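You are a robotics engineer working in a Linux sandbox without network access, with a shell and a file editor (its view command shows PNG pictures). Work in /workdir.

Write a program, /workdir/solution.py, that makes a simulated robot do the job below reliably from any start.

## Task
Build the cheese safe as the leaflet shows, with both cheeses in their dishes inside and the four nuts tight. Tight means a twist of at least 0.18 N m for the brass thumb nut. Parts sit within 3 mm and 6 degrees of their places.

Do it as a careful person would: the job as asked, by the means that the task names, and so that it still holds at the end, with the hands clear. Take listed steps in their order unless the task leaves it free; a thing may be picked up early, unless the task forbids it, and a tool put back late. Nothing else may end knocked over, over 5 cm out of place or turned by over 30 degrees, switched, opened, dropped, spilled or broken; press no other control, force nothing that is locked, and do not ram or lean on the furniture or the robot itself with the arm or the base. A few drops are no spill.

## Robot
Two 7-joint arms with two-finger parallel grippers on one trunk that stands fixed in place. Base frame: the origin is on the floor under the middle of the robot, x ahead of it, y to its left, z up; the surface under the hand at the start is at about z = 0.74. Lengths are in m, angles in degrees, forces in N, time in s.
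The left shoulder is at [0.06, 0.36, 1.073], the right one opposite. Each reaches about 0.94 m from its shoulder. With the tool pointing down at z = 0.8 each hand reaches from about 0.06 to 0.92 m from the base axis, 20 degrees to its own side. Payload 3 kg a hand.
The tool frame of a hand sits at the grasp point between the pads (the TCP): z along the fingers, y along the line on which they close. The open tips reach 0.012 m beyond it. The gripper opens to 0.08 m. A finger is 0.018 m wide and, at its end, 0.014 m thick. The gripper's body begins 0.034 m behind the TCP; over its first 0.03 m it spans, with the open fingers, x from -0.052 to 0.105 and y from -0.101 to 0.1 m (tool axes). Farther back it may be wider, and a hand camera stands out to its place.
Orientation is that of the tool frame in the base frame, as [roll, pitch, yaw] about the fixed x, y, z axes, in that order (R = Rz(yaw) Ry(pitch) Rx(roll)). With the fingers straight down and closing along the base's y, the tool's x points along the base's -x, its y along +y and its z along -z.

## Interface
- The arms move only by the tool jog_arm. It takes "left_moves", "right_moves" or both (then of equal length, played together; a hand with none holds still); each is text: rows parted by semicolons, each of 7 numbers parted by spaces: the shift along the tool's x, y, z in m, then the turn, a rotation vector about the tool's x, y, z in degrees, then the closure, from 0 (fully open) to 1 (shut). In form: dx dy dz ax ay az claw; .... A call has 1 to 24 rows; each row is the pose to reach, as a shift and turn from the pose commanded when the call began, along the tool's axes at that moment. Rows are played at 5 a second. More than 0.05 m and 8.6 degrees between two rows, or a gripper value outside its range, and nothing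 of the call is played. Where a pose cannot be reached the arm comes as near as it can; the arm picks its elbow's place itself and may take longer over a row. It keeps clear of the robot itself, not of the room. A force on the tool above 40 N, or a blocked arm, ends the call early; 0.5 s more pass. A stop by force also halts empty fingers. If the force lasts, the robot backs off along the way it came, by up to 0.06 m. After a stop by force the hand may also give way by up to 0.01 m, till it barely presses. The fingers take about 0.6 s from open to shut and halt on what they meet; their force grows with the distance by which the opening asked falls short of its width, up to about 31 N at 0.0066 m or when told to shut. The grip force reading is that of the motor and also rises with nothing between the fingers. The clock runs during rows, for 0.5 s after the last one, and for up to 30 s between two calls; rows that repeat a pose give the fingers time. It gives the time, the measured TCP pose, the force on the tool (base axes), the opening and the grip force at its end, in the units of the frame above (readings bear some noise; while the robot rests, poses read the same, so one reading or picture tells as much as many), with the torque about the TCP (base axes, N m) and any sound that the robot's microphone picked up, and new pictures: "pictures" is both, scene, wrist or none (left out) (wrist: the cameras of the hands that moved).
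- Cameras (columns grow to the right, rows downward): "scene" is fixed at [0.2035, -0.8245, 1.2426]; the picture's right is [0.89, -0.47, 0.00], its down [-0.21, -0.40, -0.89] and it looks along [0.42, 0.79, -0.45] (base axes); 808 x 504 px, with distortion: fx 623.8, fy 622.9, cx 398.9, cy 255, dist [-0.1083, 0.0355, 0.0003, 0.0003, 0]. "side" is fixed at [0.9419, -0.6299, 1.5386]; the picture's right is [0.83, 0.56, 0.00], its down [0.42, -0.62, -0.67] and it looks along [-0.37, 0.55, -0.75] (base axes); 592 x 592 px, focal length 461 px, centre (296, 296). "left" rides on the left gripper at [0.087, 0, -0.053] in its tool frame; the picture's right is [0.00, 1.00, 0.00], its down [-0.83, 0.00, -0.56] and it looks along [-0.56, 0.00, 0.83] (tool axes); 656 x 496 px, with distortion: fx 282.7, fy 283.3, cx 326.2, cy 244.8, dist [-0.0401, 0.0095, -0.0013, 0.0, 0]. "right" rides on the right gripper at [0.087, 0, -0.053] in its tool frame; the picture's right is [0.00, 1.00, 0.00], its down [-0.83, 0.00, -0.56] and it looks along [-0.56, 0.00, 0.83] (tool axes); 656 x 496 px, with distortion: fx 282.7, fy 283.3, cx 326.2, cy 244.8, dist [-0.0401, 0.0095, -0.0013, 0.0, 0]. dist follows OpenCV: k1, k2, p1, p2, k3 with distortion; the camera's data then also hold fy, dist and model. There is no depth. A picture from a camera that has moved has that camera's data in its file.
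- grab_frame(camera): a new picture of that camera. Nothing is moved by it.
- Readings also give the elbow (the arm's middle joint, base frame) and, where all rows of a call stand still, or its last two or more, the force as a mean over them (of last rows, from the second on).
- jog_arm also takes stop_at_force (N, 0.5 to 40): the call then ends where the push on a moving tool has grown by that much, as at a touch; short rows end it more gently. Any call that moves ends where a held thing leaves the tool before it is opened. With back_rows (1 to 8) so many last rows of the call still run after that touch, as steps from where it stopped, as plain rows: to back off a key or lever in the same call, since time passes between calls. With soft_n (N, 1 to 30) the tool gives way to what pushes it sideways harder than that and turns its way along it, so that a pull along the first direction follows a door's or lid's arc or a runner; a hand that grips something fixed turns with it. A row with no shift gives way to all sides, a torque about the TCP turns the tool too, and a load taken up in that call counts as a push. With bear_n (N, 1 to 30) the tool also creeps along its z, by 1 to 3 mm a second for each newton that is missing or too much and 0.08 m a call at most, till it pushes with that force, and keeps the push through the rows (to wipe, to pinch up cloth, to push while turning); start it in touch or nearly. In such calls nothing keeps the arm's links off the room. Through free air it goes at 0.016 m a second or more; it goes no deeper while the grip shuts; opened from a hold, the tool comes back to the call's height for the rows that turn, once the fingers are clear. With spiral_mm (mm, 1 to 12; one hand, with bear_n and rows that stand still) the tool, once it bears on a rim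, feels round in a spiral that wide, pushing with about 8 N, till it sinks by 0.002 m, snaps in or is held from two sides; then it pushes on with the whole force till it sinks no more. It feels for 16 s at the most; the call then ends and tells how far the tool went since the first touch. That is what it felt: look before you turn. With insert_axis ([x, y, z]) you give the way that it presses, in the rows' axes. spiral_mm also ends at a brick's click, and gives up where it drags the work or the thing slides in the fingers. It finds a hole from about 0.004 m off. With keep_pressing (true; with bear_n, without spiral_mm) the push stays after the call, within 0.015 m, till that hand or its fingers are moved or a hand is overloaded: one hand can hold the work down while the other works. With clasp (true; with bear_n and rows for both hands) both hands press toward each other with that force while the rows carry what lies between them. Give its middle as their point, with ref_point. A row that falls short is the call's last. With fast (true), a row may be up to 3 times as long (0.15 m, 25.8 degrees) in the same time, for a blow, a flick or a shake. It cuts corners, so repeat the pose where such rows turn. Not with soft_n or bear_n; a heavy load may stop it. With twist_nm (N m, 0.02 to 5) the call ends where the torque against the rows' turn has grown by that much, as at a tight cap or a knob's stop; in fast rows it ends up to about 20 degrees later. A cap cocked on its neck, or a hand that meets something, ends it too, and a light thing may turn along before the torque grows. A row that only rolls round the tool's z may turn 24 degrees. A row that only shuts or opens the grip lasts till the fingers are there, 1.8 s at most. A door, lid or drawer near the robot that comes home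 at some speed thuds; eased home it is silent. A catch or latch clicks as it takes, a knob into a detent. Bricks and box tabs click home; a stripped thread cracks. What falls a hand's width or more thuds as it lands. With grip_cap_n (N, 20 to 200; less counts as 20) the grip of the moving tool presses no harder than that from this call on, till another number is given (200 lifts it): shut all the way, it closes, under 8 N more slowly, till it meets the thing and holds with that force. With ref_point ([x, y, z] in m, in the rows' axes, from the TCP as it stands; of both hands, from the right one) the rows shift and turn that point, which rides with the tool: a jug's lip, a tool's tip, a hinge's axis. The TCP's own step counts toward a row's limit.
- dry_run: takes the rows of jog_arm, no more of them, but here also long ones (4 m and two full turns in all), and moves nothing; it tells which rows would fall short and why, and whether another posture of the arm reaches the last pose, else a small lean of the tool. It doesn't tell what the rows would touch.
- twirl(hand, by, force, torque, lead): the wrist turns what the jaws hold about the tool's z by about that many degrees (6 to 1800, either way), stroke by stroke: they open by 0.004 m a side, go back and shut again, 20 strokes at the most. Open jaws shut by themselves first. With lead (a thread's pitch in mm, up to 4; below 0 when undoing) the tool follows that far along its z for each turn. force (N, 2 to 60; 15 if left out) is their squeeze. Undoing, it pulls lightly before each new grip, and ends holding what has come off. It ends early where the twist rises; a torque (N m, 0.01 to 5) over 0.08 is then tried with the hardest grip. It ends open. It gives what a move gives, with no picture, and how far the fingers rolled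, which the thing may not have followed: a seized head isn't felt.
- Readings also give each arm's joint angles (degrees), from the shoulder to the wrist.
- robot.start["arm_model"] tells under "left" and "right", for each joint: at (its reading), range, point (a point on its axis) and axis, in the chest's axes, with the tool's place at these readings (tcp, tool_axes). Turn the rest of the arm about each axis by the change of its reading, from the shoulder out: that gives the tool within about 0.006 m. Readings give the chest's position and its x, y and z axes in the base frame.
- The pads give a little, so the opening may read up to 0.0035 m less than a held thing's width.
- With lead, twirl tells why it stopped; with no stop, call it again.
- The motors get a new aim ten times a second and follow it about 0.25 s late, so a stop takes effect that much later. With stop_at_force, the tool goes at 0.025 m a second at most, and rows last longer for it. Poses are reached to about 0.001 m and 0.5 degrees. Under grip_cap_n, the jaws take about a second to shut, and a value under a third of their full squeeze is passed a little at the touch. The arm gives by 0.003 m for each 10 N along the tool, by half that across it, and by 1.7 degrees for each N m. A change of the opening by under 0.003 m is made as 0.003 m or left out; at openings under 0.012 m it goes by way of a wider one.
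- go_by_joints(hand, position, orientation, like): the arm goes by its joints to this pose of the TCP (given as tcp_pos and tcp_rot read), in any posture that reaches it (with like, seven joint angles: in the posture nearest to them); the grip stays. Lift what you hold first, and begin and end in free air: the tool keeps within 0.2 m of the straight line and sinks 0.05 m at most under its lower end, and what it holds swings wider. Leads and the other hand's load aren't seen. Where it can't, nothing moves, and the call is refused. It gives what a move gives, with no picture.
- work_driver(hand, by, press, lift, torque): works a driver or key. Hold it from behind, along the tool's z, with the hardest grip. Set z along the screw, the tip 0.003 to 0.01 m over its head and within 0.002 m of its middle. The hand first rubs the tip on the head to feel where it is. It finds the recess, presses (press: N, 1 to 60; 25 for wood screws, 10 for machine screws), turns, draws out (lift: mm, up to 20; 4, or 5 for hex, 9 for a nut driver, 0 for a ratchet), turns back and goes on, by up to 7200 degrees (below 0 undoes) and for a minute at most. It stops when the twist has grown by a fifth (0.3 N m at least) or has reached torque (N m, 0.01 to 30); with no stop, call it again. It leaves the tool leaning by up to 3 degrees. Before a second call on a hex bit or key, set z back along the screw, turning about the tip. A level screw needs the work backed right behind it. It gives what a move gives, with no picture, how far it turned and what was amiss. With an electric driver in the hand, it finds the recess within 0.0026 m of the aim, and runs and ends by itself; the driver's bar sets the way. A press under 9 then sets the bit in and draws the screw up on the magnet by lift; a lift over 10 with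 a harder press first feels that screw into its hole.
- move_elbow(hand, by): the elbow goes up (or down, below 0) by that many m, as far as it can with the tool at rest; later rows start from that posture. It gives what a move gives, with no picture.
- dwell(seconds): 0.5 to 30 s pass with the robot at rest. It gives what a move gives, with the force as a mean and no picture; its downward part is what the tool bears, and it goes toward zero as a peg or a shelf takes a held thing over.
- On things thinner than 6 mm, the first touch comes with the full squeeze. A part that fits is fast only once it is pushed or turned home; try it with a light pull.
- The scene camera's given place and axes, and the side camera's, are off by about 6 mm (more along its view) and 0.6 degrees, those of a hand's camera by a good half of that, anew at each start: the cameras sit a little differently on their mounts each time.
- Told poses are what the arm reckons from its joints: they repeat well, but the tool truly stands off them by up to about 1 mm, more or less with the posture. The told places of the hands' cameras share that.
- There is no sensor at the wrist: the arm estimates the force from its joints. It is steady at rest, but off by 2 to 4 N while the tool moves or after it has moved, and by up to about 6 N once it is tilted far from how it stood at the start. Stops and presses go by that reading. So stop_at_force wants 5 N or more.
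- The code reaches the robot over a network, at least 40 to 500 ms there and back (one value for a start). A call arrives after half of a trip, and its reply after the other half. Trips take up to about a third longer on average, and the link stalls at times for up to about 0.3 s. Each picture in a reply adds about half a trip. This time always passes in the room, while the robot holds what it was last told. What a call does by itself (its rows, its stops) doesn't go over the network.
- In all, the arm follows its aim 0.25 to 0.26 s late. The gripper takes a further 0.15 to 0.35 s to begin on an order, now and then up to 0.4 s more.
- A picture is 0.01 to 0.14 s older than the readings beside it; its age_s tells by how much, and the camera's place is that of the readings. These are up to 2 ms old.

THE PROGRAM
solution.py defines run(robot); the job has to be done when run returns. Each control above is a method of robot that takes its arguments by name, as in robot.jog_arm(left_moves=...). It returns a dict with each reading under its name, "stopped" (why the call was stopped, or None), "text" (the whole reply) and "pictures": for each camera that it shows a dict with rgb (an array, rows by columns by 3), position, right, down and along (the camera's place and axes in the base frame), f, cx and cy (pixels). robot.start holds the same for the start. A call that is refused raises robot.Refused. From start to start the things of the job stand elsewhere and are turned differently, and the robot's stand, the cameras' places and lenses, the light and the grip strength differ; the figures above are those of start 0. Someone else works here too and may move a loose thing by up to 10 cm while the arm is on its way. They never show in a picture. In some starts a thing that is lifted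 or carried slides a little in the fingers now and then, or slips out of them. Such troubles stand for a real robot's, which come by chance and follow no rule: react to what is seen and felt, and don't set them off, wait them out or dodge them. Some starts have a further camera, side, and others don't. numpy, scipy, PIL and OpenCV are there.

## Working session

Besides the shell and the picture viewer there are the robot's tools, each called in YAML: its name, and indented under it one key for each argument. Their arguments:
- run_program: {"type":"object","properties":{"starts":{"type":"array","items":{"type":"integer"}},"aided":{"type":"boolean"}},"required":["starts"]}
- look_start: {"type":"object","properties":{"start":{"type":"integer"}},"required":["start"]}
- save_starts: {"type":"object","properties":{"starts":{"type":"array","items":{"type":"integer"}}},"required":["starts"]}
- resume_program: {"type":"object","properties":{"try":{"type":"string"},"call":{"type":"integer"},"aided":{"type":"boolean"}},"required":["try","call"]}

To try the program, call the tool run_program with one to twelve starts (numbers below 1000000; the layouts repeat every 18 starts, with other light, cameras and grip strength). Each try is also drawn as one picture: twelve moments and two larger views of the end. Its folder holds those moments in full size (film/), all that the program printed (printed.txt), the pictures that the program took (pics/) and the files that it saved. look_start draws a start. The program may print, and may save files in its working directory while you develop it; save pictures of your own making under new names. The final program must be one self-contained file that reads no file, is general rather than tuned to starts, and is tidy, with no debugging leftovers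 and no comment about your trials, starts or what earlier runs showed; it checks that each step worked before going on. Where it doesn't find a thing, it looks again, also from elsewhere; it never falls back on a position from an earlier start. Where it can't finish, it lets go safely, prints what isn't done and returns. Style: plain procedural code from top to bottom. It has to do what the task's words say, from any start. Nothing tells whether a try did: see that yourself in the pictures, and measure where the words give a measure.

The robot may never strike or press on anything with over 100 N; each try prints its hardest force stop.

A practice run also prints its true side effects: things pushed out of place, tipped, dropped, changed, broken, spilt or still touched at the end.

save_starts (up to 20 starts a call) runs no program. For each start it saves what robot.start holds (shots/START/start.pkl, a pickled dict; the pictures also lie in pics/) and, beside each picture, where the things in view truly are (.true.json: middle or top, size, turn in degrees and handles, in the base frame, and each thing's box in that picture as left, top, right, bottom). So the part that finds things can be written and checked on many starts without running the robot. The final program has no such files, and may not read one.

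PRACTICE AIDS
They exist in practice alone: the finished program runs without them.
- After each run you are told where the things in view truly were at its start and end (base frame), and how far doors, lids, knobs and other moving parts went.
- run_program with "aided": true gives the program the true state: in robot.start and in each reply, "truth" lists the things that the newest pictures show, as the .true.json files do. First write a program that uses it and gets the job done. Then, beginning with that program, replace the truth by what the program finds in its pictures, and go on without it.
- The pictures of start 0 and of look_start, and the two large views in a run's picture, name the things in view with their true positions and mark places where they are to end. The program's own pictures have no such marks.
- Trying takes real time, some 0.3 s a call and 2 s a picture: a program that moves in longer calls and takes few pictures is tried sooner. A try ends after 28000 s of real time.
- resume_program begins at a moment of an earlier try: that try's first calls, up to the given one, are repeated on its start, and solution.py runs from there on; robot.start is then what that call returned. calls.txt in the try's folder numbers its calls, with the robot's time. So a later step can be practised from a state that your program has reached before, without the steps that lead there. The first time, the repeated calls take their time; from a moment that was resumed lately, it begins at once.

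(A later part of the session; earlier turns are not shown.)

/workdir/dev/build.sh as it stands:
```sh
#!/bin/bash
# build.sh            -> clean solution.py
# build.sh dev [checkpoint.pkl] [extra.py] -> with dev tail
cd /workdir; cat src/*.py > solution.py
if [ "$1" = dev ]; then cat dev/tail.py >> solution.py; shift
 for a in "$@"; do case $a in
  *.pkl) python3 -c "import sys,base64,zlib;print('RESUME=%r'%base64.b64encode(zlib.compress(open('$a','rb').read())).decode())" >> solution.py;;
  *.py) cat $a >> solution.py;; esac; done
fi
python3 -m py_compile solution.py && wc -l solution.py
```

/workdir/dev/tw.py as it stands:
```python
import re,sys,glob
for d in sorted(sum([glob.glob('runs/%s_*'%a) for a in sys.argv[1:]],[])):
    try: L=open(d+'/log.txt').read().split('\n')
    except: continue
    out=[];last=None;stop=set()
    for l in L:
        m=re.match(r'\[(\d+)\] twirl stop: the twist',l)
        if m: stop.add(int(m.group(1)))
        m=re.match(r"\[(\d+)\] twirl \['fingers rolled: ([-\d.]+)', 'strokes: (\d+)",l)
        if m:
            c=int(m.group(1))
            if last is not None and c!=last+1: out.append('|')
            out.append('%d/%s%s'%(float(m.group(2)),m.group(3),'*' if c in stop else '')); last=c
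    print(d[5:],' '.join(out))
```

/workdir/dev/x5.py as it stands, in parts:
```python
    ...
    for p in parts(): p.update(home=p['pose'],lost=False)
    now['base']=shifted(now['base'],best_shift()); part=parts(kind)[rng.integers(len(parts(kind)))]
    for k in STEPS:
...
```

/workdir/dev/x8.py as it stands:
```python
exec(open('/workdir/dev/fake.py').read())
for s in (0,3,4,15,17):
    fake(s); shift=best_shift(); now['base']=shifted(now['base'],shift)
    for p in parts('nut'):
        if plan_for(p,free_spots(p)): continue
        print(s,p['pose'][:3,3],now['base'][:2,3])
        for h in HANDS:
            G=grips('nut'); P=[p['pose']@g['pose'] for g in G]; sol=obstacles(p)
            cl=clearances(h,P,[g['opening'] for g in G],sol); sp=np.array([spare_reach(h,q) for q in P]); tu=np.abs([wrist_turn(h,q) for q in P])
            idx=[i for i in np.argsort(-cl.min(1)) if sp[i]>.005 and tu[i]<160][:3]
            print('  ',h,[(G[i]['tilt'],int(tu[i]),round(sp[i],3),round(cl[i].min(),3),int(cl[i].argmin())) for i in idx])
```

```bash
cd /workdir && export OMP_NUM_THREADS=1 && sed -i 's/best_shift()/best_shift([])/' dev/x5.py dev/x8.py && cat dev/x5.py dev/x8.py dev/fake.py | cut -c1-250; dev/build.sh dev
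```

```text
# simulates the planner's ease stages for fallen parts at random places in the 18 layouts
exec(open('/workdir/dev/fake.py').read())
kind=sys.argv[1]; leans=[int(a) for a in sys.argv[2].split(',')]; rng=np.random.default_rng(1); res=[]
for s in map(int,sys.argv[3:]) if sys.argv[3:] else range(18):
  for lean in leans:
    fake(s); now['tried']=[]; t0=time.time()
    for p in parts(): p.update(home=p['pose'],lost=False)
    now['base']=shifted(now['base'],best_shift([])); part=parts(kind)[rng.integers(len(parts(kind)))]
    for k in STEPS:
        for p in parts(k):
            if p is part: break
            p['pose']=free_seats(k)[0]; p['done']=True
        if k==kind: break
    while True:
        spot=part['home'][:3,3]*(1,1,0)+TABLE*UP+np.r_[rng.normal(size=2)*0.08,0]
        pose=laid(kind,spot,turned(z=rng.uniform(0,360))@turned(y=lean)); m=pose@middle_of(kind)
        pts=apply(m,wire(kind)[:,:3])
        if floor_distance(obstacles(part),pts).min()>0.001 and margin_at(pts).min()>0.01: break
    part['pose']=pose; out=['%d lean %d at %.2f %.2f room %.0f:'%(s,lean,*spot[:2],floor_distance(obstacles(part),pts).min()*1e3)]; ok=False
    for _ in range(5):
        pl=plan_for(part,free_seats(kind),upright_grips(kind))
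        if pl: out.append('SEAT %.0f'%pl['cost']); ok=True; break
        pl=plan_to_ease(part)
        if not pl: out.append('NONE'); break
        T=pl['target']; out.append('%s g%d (%.0f>%.0f) ->%.0f/%.0f'%(pl['hand'][0],pl['grip']['tilt'],tilt_of(part['pose']@pl['pick']),tilt_of(T@pl['grip']['pose']),lean_of(T),pl['cost']))
        if kind in ROUND:
            T=min(levelled(kind,T),key=lambda q:-q[:3,2]@T[:3,2]); T=laid(kind,(T@middle_of(kind))[:3,3]*(1,1,0)+TABLE*UP,pose_of((0,0,0))@np.block([[T[:3,:3],np.zeros((3,1))],[np.array([[0,0,0,1.]])]]))
        part['pose']=shifted(T,np.r_[rng.normal(size=2)*0.001,0])
    res.append(ok); print(' '.join(out),'%.0fs'%(time.time()-t0),flush=True)
print(kind,sum(res),len(res))
exec(open('/workdir/dev/fake.py').read())
for s in (0,3,4,15,17):
    fake(s); shift=best_shift([]); now['base']=shifted(now['base'],shift)
    for p in parts('nut'):
        if plan_for(p,free_spots(p)): continue
        print(s,p['pose'][:3,3],now['base'][:2,3])
        for h in HANDS:
            G=grips('nut'); P=[p['pose']@g['pose'] for g in G]; sol=obstacles(p)
            cl=clearances(h,P,[g['opening'] for g in G],sol); sp=np.array([spare_reach(h,q) for q in P]); tu=np.abs([wrist_turn(h,q) for q in P])
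            idx=[i for i in np.argsort(-cl.min(1)) if sp[i]>.005 and tu[i]<160][:3]
            print('  ',h,[(G[i]['tilt'],int(tu[i]),round(sp[i],3),round(cl[i].min(),3),int(cl[i].argmin())) for i in idx])
# fills `now` from the truth of a saved start (for planning tests)
exec(open('/workdir/dev/off.py').read())
sys.path.insert(0,'/workdir/dev')
import common,os
def fake(s,leaf=True):
    T=common.truth(s); d=common.start(s)
    now['shoulder']={h:np.array(d['arm_model'][h]['point'][0])+d['chest position'] for h in HANDS}
    now['parts']=[]; now['fixtures']=[]; now['ends']={h:.6 for h in HANDS}
    for k,n in {'post':'post','panel':'gauze','roof':'roof','cheese':'cured','nut':'nut','board':'back'}.items():
        for t in tr(T,n): now['parts'].append(dict(kind=k,pose=pose_of((*t['centre'][:2],TABLE+TOPS[{'post':'stand','panel':'rack','board':'rack'}.get(k,k)]),t['yaw']),done=False))
    t=tr(T,'base')[0]; now['base']=pose_of((*t['centre'][:2],TABLE),t['yaw'])
    for k,g in (('stand',parts('post')),('rack',parts('panel')+parts('board'))):
        c=np.mean([p['pose'][:3,3] for p in g],0); w=g[0]['pose'][:3,3]-c
        now['fixtures']+=body(k,pose_of(c,np.degrees(np.arctan2(w[1],w[0]))+90*(k=='rack')))
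    if leaf:
        sc,lf,m=pickle.load(open('/workdir/dev/leaf.pkl','rb'))[s]; now['fixtures']+=body('leaflet',lf)
        g=grid_over(WORKSPACE); now['margin']=np.minimum(np.minimum(g[...,0]-.24,1.0-g[...,0]),.55-np.abs(g[...,1]))
    return d
2204 solution.py
```

run_program:
  starts: [627,636,638,630,631,640,634,628,625,622]

```text
start 627: the program ran to its end; ended at 1526 s after 425 calls; force stops 0; side effects: none; picture: runs/044_start627/film.png
truly, at the start (base frame, m): cheese safe base middle [0.495, -0.011, 0.813], turned -104.0 degrees; corner post middle [0.569, 0.338, 0.802], turned -115.0 degrees; corner post middle [0.544, 0.285, 0.802], turned -115.0 degrees; corner post middle [0.52, 0.232, 0.802], turned -25.0 degrees; corner post middle [0.496, 0.18, 0.802], turned 65.0 degrees; gauze panel middle [0.692, 0.253, 0.798], turned -114.0 degrees; gauze panel middle [0.736, 0.234, 0.798], turned -114.0 degrees; gauze panel middle [0.779, 0.214, 0.798], turned -114.0 degrees; back board middle [0.823, 0.195, 0.798], turned -114.0 degrees; small cured cheese middle [0.699, 0.003, 0.759], turned 141.0 degrees; small cured cheese middle [0.433, -0.258, 0.759], turned -30.0 degrees; cheese safe roof middle [0.744, -0.303, 0.758], turned -88.0 degrees; brass thumb nut middle [0.617, -0.504, 0.748], turned -130.0 degrees; brass thumb nut middle [0.823, -0.444, 0.748], turned 29.0 degrees; brass thumb nut middle [0.861, 0.053, 0.748], turned 176.0 degrees; brass thumb nut middle [0.7, -0.071, 0.748], turned -165.0 degrees
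truly, at the end (base frame, m): cheese safe base middle [0.455, -0.052, 0.813], turned -104.0 degrees; corner post middle [0.514, -0.152, 0.812], turned 76.0 degrees; corner post middle [0.396, 0.048, 0.812], turned -105.0 degrees; corner post middle [0.355, -0.111, 0.812], turned -15.0 degrees; corner post middle [0.554, 0.008, 0.812], turned 166.0 degrees; gauze panel middle [0.434, -0.131, 0.814], turned -15.0 degrees; gauze panel middle [0.534, -0.072, 0.814], turned -104.0 degrees; gauze panel middle [0.475, 0.028, 0.814], turned -14.0 degrees; back board middle [0.376, -0.031, 0.814], turned -104.0 degrees; small cured cheese middle [0.463, -0.02, 0.783], turned -144.0 degrees; small cured cheese middle [0.447, -0.082, 0.783], turned 0.0 degrees; cheese safe roof middle [0.454, -0.052, 0.88], turned -104.0 degrees; brass thumb nut middle [0.555, 0.008, 0.88], turned -116.0 degrees; brass thumb nut middle [0.356, -0.111, 0.88], turned -8.0 degrees; brass thumb nut middle [0.396, 0.048, 0.88], turned -128.0 degrees; brass thumb nut middle [0.515, -0.151, 0.88], turned 163.0 degrees
The cheese safe is built.
[38] ease nut lean 0 -> 0 cost 11.0
[238] find_again roof [ 743.6 -304.2  748.7]
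[245]   -> True [ 682.3 -225.9  743.7] lean 0 []
[293] SLIP nut 1.3s [array([ 616.2, -505.2,  785.2])]
[296] grasp failed nut
[296] find_again nut [ 616.2 -505.   756. ]
END t=1526 calls 425 views 86 cpu 65

start 636: the program ran to its end; ended at 1538 s after 427 calls; force stops 0; side effects: none; picture: runs/044_start636/film.png
truly, at the start (base frame, m): cheese safe base middle [0.723, 0.225, 0.813], turned -89.0 degrees; corner post middle [0.619, 0.593, 0.802], turned -95.0 degrees; corner post middle [0.614, 0.535, 0.802], turned -95.0 degrees; corner post middle [0.609, 0.477, 0.802], turned -5.0 degrees; corner post middle [0.604, 0.419, 0.802], turned 85.0 degrees; gauze panel middle [0.709, 0.492, 0.798], turned -101.0 degrees; gauze panel middle [0.756, 0.483, 0.798], turned -101.0 degrees; gauze panel middle [0.803, 0.473, 0.798], turned -101.0 degrees; back board middle [0.85, 0.464, 0.798], turned -101.0 degrees; small cured cheese middle [0.492, -0.275, 0.759], turned 16.0 degrees; small cured cheese middle [0.576, 0.067, 0.759], turned -141.0 degrees; cheese safe roof middle [0.76, -0.203, 0.758], turned -85.0 degrees; brass thumb nut middle [0.655, -0.39, 0.748], turned -24.0 degrees; brass thumb nut middle [0.615, -0.217, 0.748], turned -55.0 degrees; brass thumb nut middle [0.78, 0.089, 0.748], turned 140.0 degrees; brass thumb nut middle [0.752, 0.036, 0.748], turned -96.0 degrees
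truly, at the end (base frame, m): cheese safe base middle [0.524, 0.086, 0.813], turned -90.0 degrees; corner post middle [0.606, 0.168, 0.812], turned -179.0 degrees; corner post middle [0.442, 0.167, 0.812], turned -90.0 degrees; corner post middle [0.442, 0.003, 0.812], turned 0.0 degrees; corner post middle [0.607, 0.004, 0.812], turned 90.0 degrees; gauze panel middle [0.526, 0.004, 0.814], turned 1.0 degrees; gauze panel middle [0.525, 0.168, 0.814], turned 0.0 degrees; gauze panel middle [0.607, 0.086, 0.814], turned -90.0 degrees; back board middle [0.443, 0.085, 0.814], turned -90.0 degrees; small cured cheese middle [0.526, 0.053, 0.783], turned -43.0 degrees; small cured cheese middle [0.525, 0.119, 0.783], turned -141.0 degrees; cheese safe roof middle [0.525, 0.085, 0.88], turned -90.0 degrees; brass thumb nut middle [0.443, 0.003, 0.88], turned -8.0 degrees; brass thumb nut middle [0.607, 0.004, 0.88], turned -53.0 degrees; brass thumb nut middle [0.442, 0.167, 0.88], turned 42.0 degrees; brass thumb nut middle [0.606, 0.168, 0.88], turned -175.0 degrees
The cheese safe is built.
[26] ease cheese lean 0 -> 0 cost 1.5
[43] ease nut lean 0 -> 0 cost 6.0
[259]   insert roof False [ 0.6 -0.2 24.8] [-0.1  0.2 -0.9]
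[280]   insert nut False [-0.2  0.3  6.9] [-0.4 -0.6  1.3]
[310]   insert nut False [0.1 0.1 6.8] [ 0.2 -1.5  2.3]
[317] jog_arm STOPPED stopped in row 2 (right hand): it sank and bears again, or is held from two sides; the commanded pose is now the measured one
END t=1538 calls 427 views 82 cpu 85

start 638: the program ran to its end; ended at 1416 s after 369 calls; force stops 0; side effects: none; picture: runs/044_start638/film.png
truly, at the start (base frame, m): cheese safe base middle [0.411, 0.037, 0.813], turned 110.0 degrees; corner post middle [0.442, 0.409, 0.802], turned -90.0 degrees; corner post middle [0.442, 0.351, 0.802], turned -90.0 degrees; corner post middle [0.441, 0.293, 0.802], turned 0.0 degrees; corner post middle [0.441, 0.235, 0.802], turned 90.0 degrees; gauze panel middle [0.633, 0.308, 0.798], turned -118.0 degrees; gauze panel middle [0.676, 0.286, 0.798], turned -118.0 degrees; gauze panel middle [0.718, 0.264, 0.798], turned -118.0 degrees; back board middle [0.761, 0.242, 0.798], turned -118.0 degrees; small cured cheese middle [0.684, 0.071, 0.759], turned -109.0 degrees; small cured cheese middle [0.467, -0.361, 0.759], turned 70.0 degrees; cheese safe roof middle [0.659, -0.282, 0.758], turned -100.0 degrees; brass thumb nut middle [0.64, -0.449, 0.748], turned 22.0 degrees; brass thumb nut middle [0.358, -0.157, 0.748], turned -41.0 degrees; brass thumb nut middle [0.728, -0.126, 0.748], turned -31.0 degrees; brass thumb nut middle [0.635, -0.027, 0.748], turned -93.0 degrees
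truly, at the end (base frame, m): cheese safe base middle [0.408, 0.038, 0.813], turned 110.0 degrees; corner post middle [0.302, 0.086, 0.812], turned -70.0 degrees; corner post middle [0.456, 0.143, 0.812], turned -159.0 degrees; corner post middle [0.36, -0.067, 0.812], turned 20.0 degrees; corner post middle [0.514, -0.01, 0.812], turned 110.0 degrees; gauze panel middle [0.38, 0.115, 0.814], turned -160.0 degrees; gauze panel middle [0.436, -0.038, 0.814], turned -160.0 degrees; gauze panel middle [0.331, 0.01, 0.814], turned -69.0 degrees; back board middle [0.484, 0.067, 0.814], turned -70.0 degrees; small cured cheese middle [0.419, 0.009, 0.783], turned -119.0 degrees; small cured cheese middle [0.396, 0.069, 0.783], turned 61.0 degrees; cheese safe roof middle [0.409, 0.038, 0.88], turned -70.0 degrees; brass thumb nut middle [0.359, -0.067, 0.88], turned 77.0 degrees; brass thumb nut middle [0.457, 0.143, 0.88], turned -81.0 degrees; brass thumb nut middle [0.513, -0.011, 0.88], turned -14.0 degrees; brass thumb nut middle [0.303, 0.087, 0.88], turned -157.0 degrees
The cheese safe is built.
[222] find_again nut [ 638.7 -447.9  756. ]
[229]   -> True [ 682.  -494.1  748. ] lean 2 []
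[347] tighten nut FAILED
END t=1416 calls 369 views 75 cpu 54

start 630: the program ran to its end; ended at 1404 s after 396 calls; force stops 0; side effects: none; picture: runs/044_start630/film.png
truly, at the start (base frame, m): cheese safe base middle [0.648, 0.021, 0.813], turned -86.0 degrees; corner post middle [0.528, 0.373, 0.802], turned -98.0 degrees; corner post middle [0.52, 0.316, 0.802], turned -98.0 degrees; corner post middle [0.511, 0.259, 0.802], turned -8.0 degrees; corner post middle [0.503, 0.201, 0.802], turned 82.0 degrees; gauze panel middle [0.746, 0.24, 0.798], turned -79.0 degrees; gauze panel middle [0.794, 0.249, 0.798], turned -79.0 degrees; gauze panel middle [0.841, 0.258, 0.798], turned -79.0 degrees; back board middle [0.888, 0.267, 0.798], turned -79.0 degrees; small cured cheese middle [0.576, -0.201, 0.759], turned 151.0 degrees; small cured cheese middle [0.618, -0.286, 0.759], turned 86.0 degrees; cheese safe roof middle [0.795, -0.26, 0.758], turned -90.0 degrees; brass thumb nut middle [0.454, -0.313, 0.748], turned 54.0 degrees; brass thumb nut middle [0.645, -0.432, 0.748], turned -113.0 degrees; brass thumb nut middle [0.846, -0.058, 0.748], turned 8.0 degrees; brass thumb nut middle [0.848, 0.021, 0.748], turned 100.0 degrees
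truly, at the end (base frame, m): cheese safe base middle [0.506, -0.001, 0.813], turned -85.0 degrees; corner post middle [0.594, -0.076, 0.812], turned 93.0 degrees; corner post middle [0.418, 0.075, 0.812], turned -86.0 degrees; corner post middle [0.431, -0.089, 0.812], turned 5.0 degrees; corner post middle [0.581, 0.088, 0.812], turned -175.0 degrees; gauze panel middle [0.513, -0.082, 0.814], turned -175.0 degrees; gauze panel middle [0.5, 0.081, 0.814], turned 4.0 degrees; gauze panel middle [0.425, -0.006, 0.814], turned -86.0 degrees; back board middle [0.588, 0.006, 0.814], turned -85.0 degrees; small cured cheese middle [0.504, 0.032, 0.783], turned -175.0 degrees; small cured cheese middle [0.509, -0.033, 0.783], turned 16.0 degrees; cheese safe roof middle [0.506, -0.002, 0.88], turned -85.0 degrees; brass thumb nut middle [0.431, -0.089, 0.88], turned 20.0 degrees; brass thumb nut middle [0.594, -0.076, 0.88], turned -98.0 degrees; brass thumb nut middle [0.418, 0.074, 0.88], turned 43.0 degrees; brass thumb nut middle [0.581, 0.088, 0.88], turned 27.0 degrees
The cheese safe is built.
[37] ease nut lean 0 -> 0 cost 6.0
[52] ease nut lean 0 -> 0 cost 7.7
[274]   insert nut False [0.6 0.5 7. ] [ 0.7 -0.1  1.9]
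[281] jog_arm STOPPED stopped in row 2 (right hand): it sank and bears again, or is held from two sides; the commanded pose is now the measured one
END t=1404 calls 396 views 76 cpu 52

start 631: the program ran to its end; ended at 1422 s after 413 calls; force stops 0; side effects: none; picture: runs/044_start631/film.png
truly, at the start (base frame, m): cheese safe base middle [0.688, 0.061, 0.813], turned 9.0 degrees; corner post middle [0.779, -0.302, 0.802], turned 94.0 degrees; corner post middle [0.775, -0.244, 0.802], turned 94.0 degrees; corner post middle [0.772, -0.186, 0.802], turned -176.0 degrees; corner post middle [0.768, -0.128, 0.802], turned -86.0 degrees; gauze panel middle [0.612, -0.215, 0.798], turned 85.0 degrees; gauze panel middle [0.564, -0.211, 0.798], turned 85.0 degrees; gauze panel middle [0.516, -0.207, 0.798], turned 85.0 degrees; back board middle [0.469, -0.203, 0.798], turned 85.0 degrees; small cured cheese middle [0.846, 0.24, 0.759], turned 5.0 degrees; small cured cheese middle [0.752, 0.396, 0.759], turned -49.0 degrees; cheese safe roof middle [0.576, 0.326, 0.758], turned -88.0 degrees; brass thumb nut middle [0.746, 0.243, 0.748], turned -163.0 degrees; brass thumb nut middle [0.694, 0.488, 0.748], turned -6.0 degrees; brass thumb nut middle [0.511, 0.089, 0.748], turned -43.0 degrees; brass thumb nut middle [0.388, -0.206, 0.748], turned -127.0 degrees
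truly, at the end (base frame, m): cheese safe base middle [0.587, 0.023, 0.813], turned 10.0 degrees; corner post middle [0.681, -0.044, 0.812], turned 99.0 degrees; corner post middle [0.519, -0.072, 0.812], turned 8.0 degrees; corner post middle [0.654, 0.118, 0.812], turned -170.0 degrees; corner post middle [0.492, 0.09, 0.812], turned -80.0 degrees; gauze panel middle [0.506, 0.009, 0.814], turned 100.0 degrees; gauze panel middle [0.668, 0.037, 0.814], turned 100.0 degrees; gauze panel middle [0.574, 0.104, 0.814], turned 10.0 degrees; back board middle [0.601, -0.057, 0.814], turned 10.0 degrees; small cured cheese middle [0.555, 0.018, 0.783], turned -120.0 degrees; small cured cheese middle [0.618, 0.028, 0.783], turned -70.0 degrees; cheese safe roof middle [0.587, 0.022, 0.88], turned 10.0 degrees; brass thumb nut middle [0.52, -0.072, 0.88], turned 142.0 degrees; brass thumb nut middle [0.653, 0.118, 0.88], turned -91.0 degrees; brass thumb nut middle [0.492, 0.09, 0.88], turned -45.0 degrees; brass thumb nut middle [0.681, -0.044, 0.88], turned -28.0 degrees
The cheese safe is built.
[26] ease nut lean 0 -> 0 cost 3.9
[54] ease nut lean 0 -> 0 cost 5.9
[113] SLIP post 1.3s [array([ 778.5, -303. ,  877.7])]
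[116] grasp failed post
[116] find_again post [ 778.8 -303.3  852. ]
[123]   -> True [ 779.1 -301.9  801.2] lean 0 []
END t=1422 calls 413 views 79 cpu 55

start 640: the program ran to its end; ended at 1433 s after 389 calls; force stops 0; side effects: none; picture: runs/044_start640/film.png
truly, at the start (base frame, m): cheese safe base middle [0.683, -0.02, 0.813], turned -94.0 degrees; corner post middle [0.541, 0.367, 0.802], turned -75.0 degrees; corner post middle [0.557, 0.312, 0.802], turned -75.0 degrees; corner post middle [0.572, 0.256, 0.802], turned 15.0 degrees; corner post middle [0.587, 0.2, 0.802], turned 105.0 degrees; gauze panel middle [0.745, 0.29, 0.798], turned -111.0 degrees; gauze panel middle [0.789, 0.273, 0.798], turned -111.0 degrees; gauze panel middle [0.834, 0.255, 0.798], turned -111.0 degrees; back board middle [0.879, 0.238, 0.798], turned -111.0 degrees; small cured cheese middle [0.472, -0.055, 0.759], turned 163.0 degrees; small cured cheese middle [0.551, -0.267, 0.759], turned 9.0 degrees; cheese safe roof middle [0.753, -0.285, 0.758], turned -85.0 degrees; brass thumb nut middle [0.615, -0.478, 0.748], turned 168.0 degrees; brass thumb nut middle [0.801, -0.462, 0.748], turned -121.0 degrees; brass thumb nut middle [0.9, -0.173, 0.748], turned 30.0 degrees; brass thumb nut middle [0.844, -0.127, 0.748], turned -50.0 degrees
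truly, at the end (base frame, m): cheese safe base middle [0.564, 0.037, 0.813], turned -93.0 degrees; corner post middle [0.641, -0.05, 0.812], turned 86.0 degrees; corner post middle [0.487, 0.124, 0.812], turned -94.0 degrees; corner post middle [0.478, -0.04, 0.812], turned -3.0 degrees; corner post middle [0.651, 0.114, 0.812], turned 178.0 degrees; gauze panel middle [0.56, -0.045, 0.814], turned -3.0 degrees; gauze panel middle [0.569, 0.118, 0.814], turned -3.0 degrees; gauze panel middle [0.646, 0.032, 0.814], turned -93.0 degrees; back board middle [0.482, 0.042, 0.814], turned -93.0 degrees; small cured cheese middle [0.567, 0.07, 0.783], turned 174.0 degrees; small cured cheese middle [0.562, 0.004, 0.783], turned -55.0 degrees; cheese safe roof middle [0.564, 0.036, 0.88], turned -93.0 degrees; brass thumb nut middle [0.477, -0.04, 0.88], turned 169.0 degrees; brass thumb nut middle [0.651, 0.114, 0.88], turned -102.0 degrees; brass thumb nut middle [0.487, 0.124, 0.88], turned -106.0 degrees; brass thumb nut middle [0.641, -0.049, 0.88], turned -23.0 degrees
The cheese safe is built.
[26] ease cheese lean 0 -> 0 cost 1.8
[53] ease nut lean 0 -> 0 cost 8.2
END t=1433 calls 389 views 76 cpu 56

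start 634: the program ran to its end; ended at 1512 s after 455 calls; force stops 0; side effects: none; picture: runs/044_start634/film.png
truly, at the start (base frame, m): cheese safe base middle [0.744, 0.066, 0.813], turned -4.0 degrees; corner post middle [0.537, 0.359, 0.802], turned -76.0 degrees; corner post middle [0.551, 0.303, 0.802], turned -76.0 degrees; corner post middle [0.565, 0.246, 0.802], turned 14.0 degrees; corner post middle [0.579, 0.19, 0.802], turned 104.0 degrees; gauze panel middle [0.686, 0.313, 0.798], turned -92.0 degrees; gauze panel middle [0.734, 0.311, 0.798], turned -92.0 degrees; gauze panel middle [0.782, 0.309, 0.798], turned -92.0 degrees; back board middle [0.83, 0.308, 0.798], turned -92.0 degrees; small cured cheese middle [0.624, -0.17, 0.759], turned -178.0 degrees; small cured cheese middle [0.524, -0.374, 0.759], turned 129.0 degrees; cheese safe roof middle [0.894, -0.41, 0.758], turned 91.0 degrees; brass thumb nut middle [0.466, -0.104, 0.748], turned -179.0 degrees; brass thumb nut middle [0.706, -0.158, 0.748], turned 22.0 degrees; brass thumb nut middle [0.815, -0.222, 0.748], turned 15.0 degrees; brass thumb nut middle [0.581, 0.039, 0.748], turned -139.0 degrees
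truly, at the end (base frame, m): cheese safe base middle [0.582, 0.027, 0.813], turned -4.0 degrees; corner post middle [0.658, -0.061, 0.812], turned 85.0 degrees; corner post middle [0.507, 0.114, 0.812], turned -94.0 degrees; corner post middle [0.494, -0.049, 0.812], turned -4.0 degrees; corner post middle [0.67, 0.102, 0.812], turned 175.0 degrees; gauze panel middle [0.577, -0.055, 0.814], turned -4.0 degrees; gauze panel middle [0.664, 0.021, 0.814], turned -94.0 degrees; gauze panel middle [0.501, 0.032, 0.814], turned -94.0 degrees; back board middle [0.589, 0.108, 0.814], turned -4.0 degrees; small cured cheese middle [0.55, 0.03, 0.783], turned 118.0 degrees; small cured cheese middle [0.615, 0.024, 0.783], turned 155.0 degrees; cheese safe roof middle [0.582, 0.027, 0.88], turned 176.0 degrees; brass thumb nut middle [0.67, 0.103, 0.88], turned -138.0 degrees; brass thumb nut middle [0.658, -0.061, 0.88], turned -15.0 degrees; brass thumb nut middle [0.507, 0.115, 0.88], turned 13.0 degrees; brass thumb nut middle [0.495, -0.049, 0.88], turned -104.0 degrees
The cheese safe is built.
[26] ease nut lean 0 -> 0 cost 4.0
[29] find_again nut [580.8  39.2 756. ]
[36]   -> True [499.1  61.6 747.5] lean 2 []
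[36] ease nut lean 2 -> 0 cost 4.2
[85] ease nut lean 0 -> 0 cost 5.7
[184]   insert post False [ 0.2 -0.2  6.9] [ 3.   1.3 -0.1]
END t=1512 calls 455 views 89 cpu 76

start 628: the program ran to its end; ended at 1475 s after 366 calls; force stops 0; side effects: none; picture: runs/044_start628/film.png
truly, at the start (base frame, m): cheese safe base middle [0.44, -0.086, 0.813], turned 4.0 degrees; corner post middle [0.481, 0.314, 0.802], turned -122.0 degrees; corner post middle [0.451, 0.264, 0.802], turned -122.0 degrees; corner post middle [0.42, 0.215, 0.802], turned -32.0 degrees; corner post middle [0.39, 0.166, 0.802], turned 58.0 degrees; gauze panel middle [0.629, 0.103, 0.798], turned -61.0 degrees; gauze panel middle [0.671, 0.126, 0.798], turned -61.0 degrees; gauze panel middle [0.714, 0.149, 0.798], turned -61.0 degrees; back board middle [0.756, 0.172, 0.798], turned -61.0 degrees; small cured cheese middle [0.441, -0.513, 0.759], turned -139.0 degrees; small cured cheese middle [0.487, -0.405, 0.759], turned -53.0 degrees; cheese safe roof middle [0.714, -0.316, 0.758], turned -88.0 degrees; brass thumb nut middle [0.535, -0.25, 0.748], turned -60.0 degrees; brass thumb nut middle [0.62, -0.483, 0.748], turned 91.0 degrees; brass thumb nut middle [0.583, -0.098, 0.748], turned -93.0 degrees; brass thumb nut middle [0.805, -0.047, 0.748], turned 102.0 degrees
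truly, at the end (base frame, m): cheese safe base middle [0.438, -0.089, 0.813], turned 3.0 degrees; corner post middle [0.36, -0.175, 0.812], turned 3.0 degrees; corner post middle [0.517, -0.003, 0.812], turned -177.0 degrees; corner post middle [0.353, -0.01, 0.812], turned -86.0 degrees; corner post middle [0.524, -0.167, 0.812], turned 92.0 degrees; gauze panel middle [0.442, -0.17, 0.814], turned -177.0 degrees; gauze panel middle [0.357, -0.093, 0.814], turned -87.0 degrees; gauze panel middle [0.521, -0.084, 0.814], turned -87.0 degrees; back board middle [0.436, -0.006, 0.814], turned -177.0 degrees; small cured cheese middle [0.405, -0.09, 0.783], turned -151.0 degrees; small cured cheese middle [0.471, -0.089, 0.783], turned -20.0 degrees; cheese safe roof middle [0.438, -0.089, 0.88], turned -177.0 degrees; brass thumb nut middle [0.524, -0.167, 0.88], turned -94.0 degrees; brass thumb nut middle [0.36, -0.175, 0.88], turned 130.0 degrees; brass thumb nut middle [0.516, -0.004, 0.88], turned -56.0 degrees; brass thumb nut middle [0.353, -0.011, 0.88], turned 139.0 degrees
The cheese safe is built.
[26] ease nut lean 0 -> 0 cost 3.6
[268]   insert nut False [ 0.1 -0.5  6.9] [-0.8 -1.8 -2.3]
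END t=1475 calls 366 views 72 cpu 51

start 625: the program ran to its end; ended at 1496 s after 413 calls; force stops 0; side effects: none; picture: runs/044_start625/film.png
truly, at the start (base frame, m): cheese safe base middle [0.614, -0.046, 0.813], turned -82.0 degrees; corner post middle [0.466, 0.309, 0.802], turned -67.0 degrees; corner post middle [0.489, 0.256, 0.802], turned -67.0 degrees; corner post middle [0.512, 0.202, 0.802], turned 23.0 degrees; corner post middle [0.534, 0.149, 0.802], turned 113.0 degrees; gauze panel middle [0.657, 0.273, 0.798], turned -93.0 degrees; gauze panel middle [0.705, 0.271, 0.798], turned -93.0 degrees; gauze panel middle [0.753, 0.268, 0.798], turned -93.0 degrees; back board middle [0.801, 0.266, 0.798], turned -93.0 degrees; small cured cheese middle [0.425, -0.067, 0.759], turned 44.0 degrees; small cured cheese middle [0.435, -0.255, 0.759], turned -109.0 degrees; cheese safe roof middle [0.621, -0.283, 0.758], turned -87.0 degrees; brass thumb nut middle [0.46, -0.425, 0.748], turned 92.0 degrees; brass thumb nut middle [0.387, -0.35, 0.748], turned -33.0 degrees; brass thumb nut middle [0.798, -0.158, 0.748], turned 16.0 degrees; brass thumb nut middle [0.783, 0.015, 0.748], turned -98.0 degrees
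truly, at the end (base frame, m): cheese safe base middle [0.558, -0.046, 0.813], turned -83.0 degrees; corner post middle [0.649, -0.117, 0.812], turned 97.0 degrees; corner post middle [0.487, -0.137, 0.812], turned 7.0 degrees; corner post middle [0.466, 0.025, 0.812], turned -83.0 degrees; corner post middle [0.629, 0.046, 0.812], turned -174.0 degrees; gauze panel middle [0.568, -0.127, 0.814], turned -173.0 degrees; gauze panel middle [0.548, 0.036, 0.814], turned 8.0 degrees; gauze panel middle [0.477, -0.056, 0.814], turned -83.0 degrees; back board middle [0.638, -0.037, 0.814], turned -83.0 degrees; small cured cheese middle [0.554, -0.013, 0.783], turned 142.0 degrees; small cured cheese middle [0.563, -0.079, 0.783], turned -57.0 degrees; cheese safe roof middle [0.559, -0.047, 0.88], turned -83.0 degrees; brass thumb nut middle [0.486, -0.137, 0.88], turned 139.0 degrees; brass thumb nut middle [0.649, -0.117, 0.88], turned -11.0 degrees; brass thumb nut middle [0.466, 0.026, 0.88], turned 52.0 degrees; brass thumb nut middle [0.629, 0.045, 0.88], turned -104.0 degrees
The cheese safe is built.
[28] ease cheese lean 0 -> 0 cost 1.7
[57] ease nut lean 0 -> 0 cost 5.5
[63] find_again nut [783.9  14.6 756. ]
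[70]   -> True [727.5 -48.  747.8] lean 2 []
[70] ease nut lean 2 -> 0 cost 3.5
[315]   insert nut False [0.1 0.2 6.8] [ 1.   0.6 -0.4]
END t=1496 calls 413 views 80 cpu 64

start 622: the program ran to its end; ended at 1549 s after 395 calls; force stops 0; side effects: none; picture: runs/044_start622/film.png
truly, at the start (base frame, m): cheese safe base middle [0.683, -0.02, 0.813], turned -94.0 degrees; corner post middle [0.541, 0.367, 0.802], turned -75.0 degrees; corner post middle [0.557, 0.311, 0.802], turned -75.0 degrees; corner post middle [0.572, 0.255, 0.802], turned 15.0 degrees; corner post middle [0.587, 0.199, 0.802], turned 105.0 degrees; gauze panel middle [0.745, 0.29, 0.798], turned -111.0 degrees; gauze panel middle [0.79, 0.272, 0.798], turned -111.0 degrees; gauze panel middle [0.834, 0.255, 0.798], turned -111.0 degrees; back board middle [0.879, 0.237, 0.798], turned -111.0 degrees; small cured cheese middle [0.472, -0.055, 0.759], turned 162.0 degrees; small cured cheese middle [0.551, -0.267, 0.759], turned 9.0 degrees; cheese safe roof middle [0.753, -0.286, 0.758], turned -85.0 degrees; brass thumb nut middle [0.615, -0.478, 0.748], turned 168.0 degrees; brass thumb nut middle [0.801, -0.462, 0.748], turned -121.0 degrees; brass thumb nut middle [0.9, -0.174, 0.748], turned 30.0 degrees; brass thumb nut middle [0.844, -0.127, 0.748], turned -50.0 degrees
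truly, at the end (base frame, m): cheese safe base middle [0.562, 0.037, 0.813], turned -94.0 degrees; corner post middle [0.64, -0.05, 0.812], turned 87.0 degrees; corner post middle [0.486, 0.123, 0.812], turned -93.0 degrees; corner post middle [0.476, -0.041, 0.812], turned -4.0 degrees; corner post middle [0.649, 0.113, 0.812], turned 175.0 degrees; gauze panel middle [0.558, -0.046, 0.814], turned -3.0 degrees; gauze panel middle [0.568, 0.119, 0.814], turned -3.0 degrees; gauze panel middle [0.644, 0.032, 0.814], turned -93.0 degrees; back board middle [0.481, 0.041, 0.814], turned -93.0 degrees; small cured cheese middle [0.565, 0.07, 0.783], turned 174.0 degrees; small cured cheese middle [0.56, 0.005, 0.783], turned -55.0 degrees; cheese safe roof middle [0.563, 0.036, 0.88], turned -93.0 degrees; brass thumb nut middle [0.475, -0.04, 0.88], turned 165.0 degrees; brass thumb nut middle [0.486, 0.124, 0.88], turned -98.0 degrees; brass thumb nut middle [0.649, 0.114, 0.88], turned -104.0 degrees; brass thumb nut middle [0.639, -0.05, 0.88], turned -26.0 degrees
The cheese safe is built.
[26] ease cheese lean 0 -> 0 cost 1.8
[53] ease nut lean 0 -> 0 cost 8.2
[272]   insert nut False [0.5 0.6 6.9] [-0.9 -0.6  0.5]
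END t=1549 calls 395 views 77 cpu 54
```

```bash
cd /workdir && python3 dev/tw.py 044; for d in runs/044_*; do echo "== $d"; tail -n +7 $d/events.txt | cut -c1-130; done; grep -n "\[34[0-9]\]\|\[33[5-9]\]" runs/044_start638/log.txt | cut -c1-170; grep -h "leant\|out of reach" runs/044_*/log.txt | cut -c1-150 | head -20
```

```text
044_start622 1050/7 890/6 249/4* | 1070/7 900/6 223/4* | 1050/7 900/6 249/4* | 1040/7 910/6 249/4* | 1/2* | 11/2* | 12/2* | 0/2*
044_start625 1040/7 900/6 249/4* | 1070/7 900/6 249/4* | 1050/7 890/6 241/4* | 1060/7 900/6 223/4* | 1/2* | 2/2* | 11/2* | 39/2*
044_start627 1040/7 900/6 249/4* | 1080/7 900/6 223/4* | 1040/7 900/6 249/4* | 1050/7 900/6 223/4* | 18/2* | 46/2* | 18/2* | 1/2*
044_start628 1040/7 940/6 184/4* | 1080/7 900/6 223/4* | 1050/7 940/6 149/3* | 1040/7 900/6 255/4* | 21/2* | 2/2* | 11/2* | 22/2*
044_start630 1040/7 900/6 301/4* | 1080/7 900/6 224/4* | 1050/7 900/6 239/4* | 1070/7 900/6 223/4* | 49/2* | 12/2* | 1/2* | 48/2*
044_start631 1080/7 900/6 222/4* | 1070/7 900/6 223/4* | 1070/7 900/6 213/4* | 1070/7 900/6 184/4* | 35/2* | 0/2* | 11/2* | 15/2*
044_start634 1070/7 900/6 184/4* | 1050/7 890/6 249/4* | 1070/7 900/6 223/4* | 1070/7 900/6 250/4* | 11/2* | 21/2* | 12/2* | 2/2*
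044_start636 1050/7 890/6 249/4* | 1070/7 900/6 185/4* | 1040/7 900/6 274/4* | 1080/7 900/6 223/4* | 39/2* | 1/2* | 1/2* | 180/4*
044_start638 1040/7 900/6 249/4* | 1040/7 900/6 249/4* | 1040/7 910/6 255/4* | 1050/7 900/6 248/4* | 36/2* | 30/2* | 39/2* | 236/4* | 0/2*
044_start640 1040/7 900/6 249/4* | 1070/7 900/6 223/4* | 1050/7 900/6 224/4* | 1040/7 910/6 249/4* | 1/2* | 2/2* | 2/2* | 2/2*
== runs/044_start622
== runs/044_start625
[322] jog_arm STOPPED stopped in row 2 (right hand): it sank and bears again, or is held from two sides; the commanded pose is now
== runs/044_start627
[303]   -> True [ 614.2 -503.3  747. ] lean 0 []
[362] SLIP nut 4.3s [array([ 819.6, -440.9, 1017.2])]
[365] find_again nut [ 819.5 -440.8 1018.6]
[372]   -> True [ 823.8 -443.5  747.6] lean 1 []
== runs/044_start628
== runs/044_start630
== runs/044_start631
[291]   insert nut False [0.8 0.2 7.2] [-1.   1.1 -1.4]
== runs/044_start634
[296]   insert roof False [-0.5  0.3 25.2] [ 2.5 -1.  -1.1]
[303] jog_arm STOPPED stopped in row 2 (right hand): it sank and bears again, or is held from two sides; the commanded pose is now
[366] SLIP nut 4.0s [array([ 499.3, -161.7, 1021. ])]
[369] find_again nut [ 499.4 -161.5 1021.7]
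[376]   -> True [ 480.6 -209.   746.3] lean 1 []
== runs/044_start636
[363] SLIP nut 1.4s [array([753.3,  37.2, 785. ])]
[366] grasp failed nut
[366] find_again nut [752.9  37.3 756. ]
[373]   -> True [752.7  37.2 747. ] lean 2 []
== runs/044_start638
== runs/044_start640
200:[337]    fit find_safe/roof_outline share 0.77 d [-0.1 -0.1 -1.1] rot [ 0.   0.  -0.1] at [409.8  36.8 870.9]
201:[337]    fit find_safe/tips_outline share 0.00 d [-0.  0.  0.] rot [ 0.  0. -0.] at [409.4  37.1 738.9]
202:[337]    fit tighten/nut_outline share 0.52 d [-0.   0.   1.2] rot [ 0.  0. -0.] at [361.  -68.3 886.1]
203:[337] CHECKPOINT tighten nut t=1300
204:[340]    fit find_safe/roof_outline share 0.83 d [ 0.3 -0.5 -1.1] rot [0.  0.  0.3] at [410.2  37.2 870.9]
205:[340]    fit find_safe/tips_outline share 0.00 d [ 0. -0.  0.] rot [0. 0. 0.] at [409.8  37.5 738.9]
206:[343] twirl stop: the twist at the wrist rose to the torque asked for {'fingers rolled': 30.0}
207:[343] twirl ['fingers rolled: 30.0', 'strokes: 2']
208:[347]    fit find_safe/roof_outline share 0.78 d [-0.1 -0.8 -0.8] rot [0.  0.  0.2] at [410.   37.4 871.2]
209:[347]    fit find_safe/tips_outline share 0.00 d [0. 0. 0.] rot [ 0.  0. -0.] at [409.6  37.7 739.2]
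210:[347]    fit tighten/nut_outline share 0.69 d [-0.1 -0.  -0.4] rot [ 0.  0. -0.] at [457.1 143.4 889.8]
211:[347] EVENT tighten nut FAILED
212:[347] CHECKPOINT tighten nut t=1329
```

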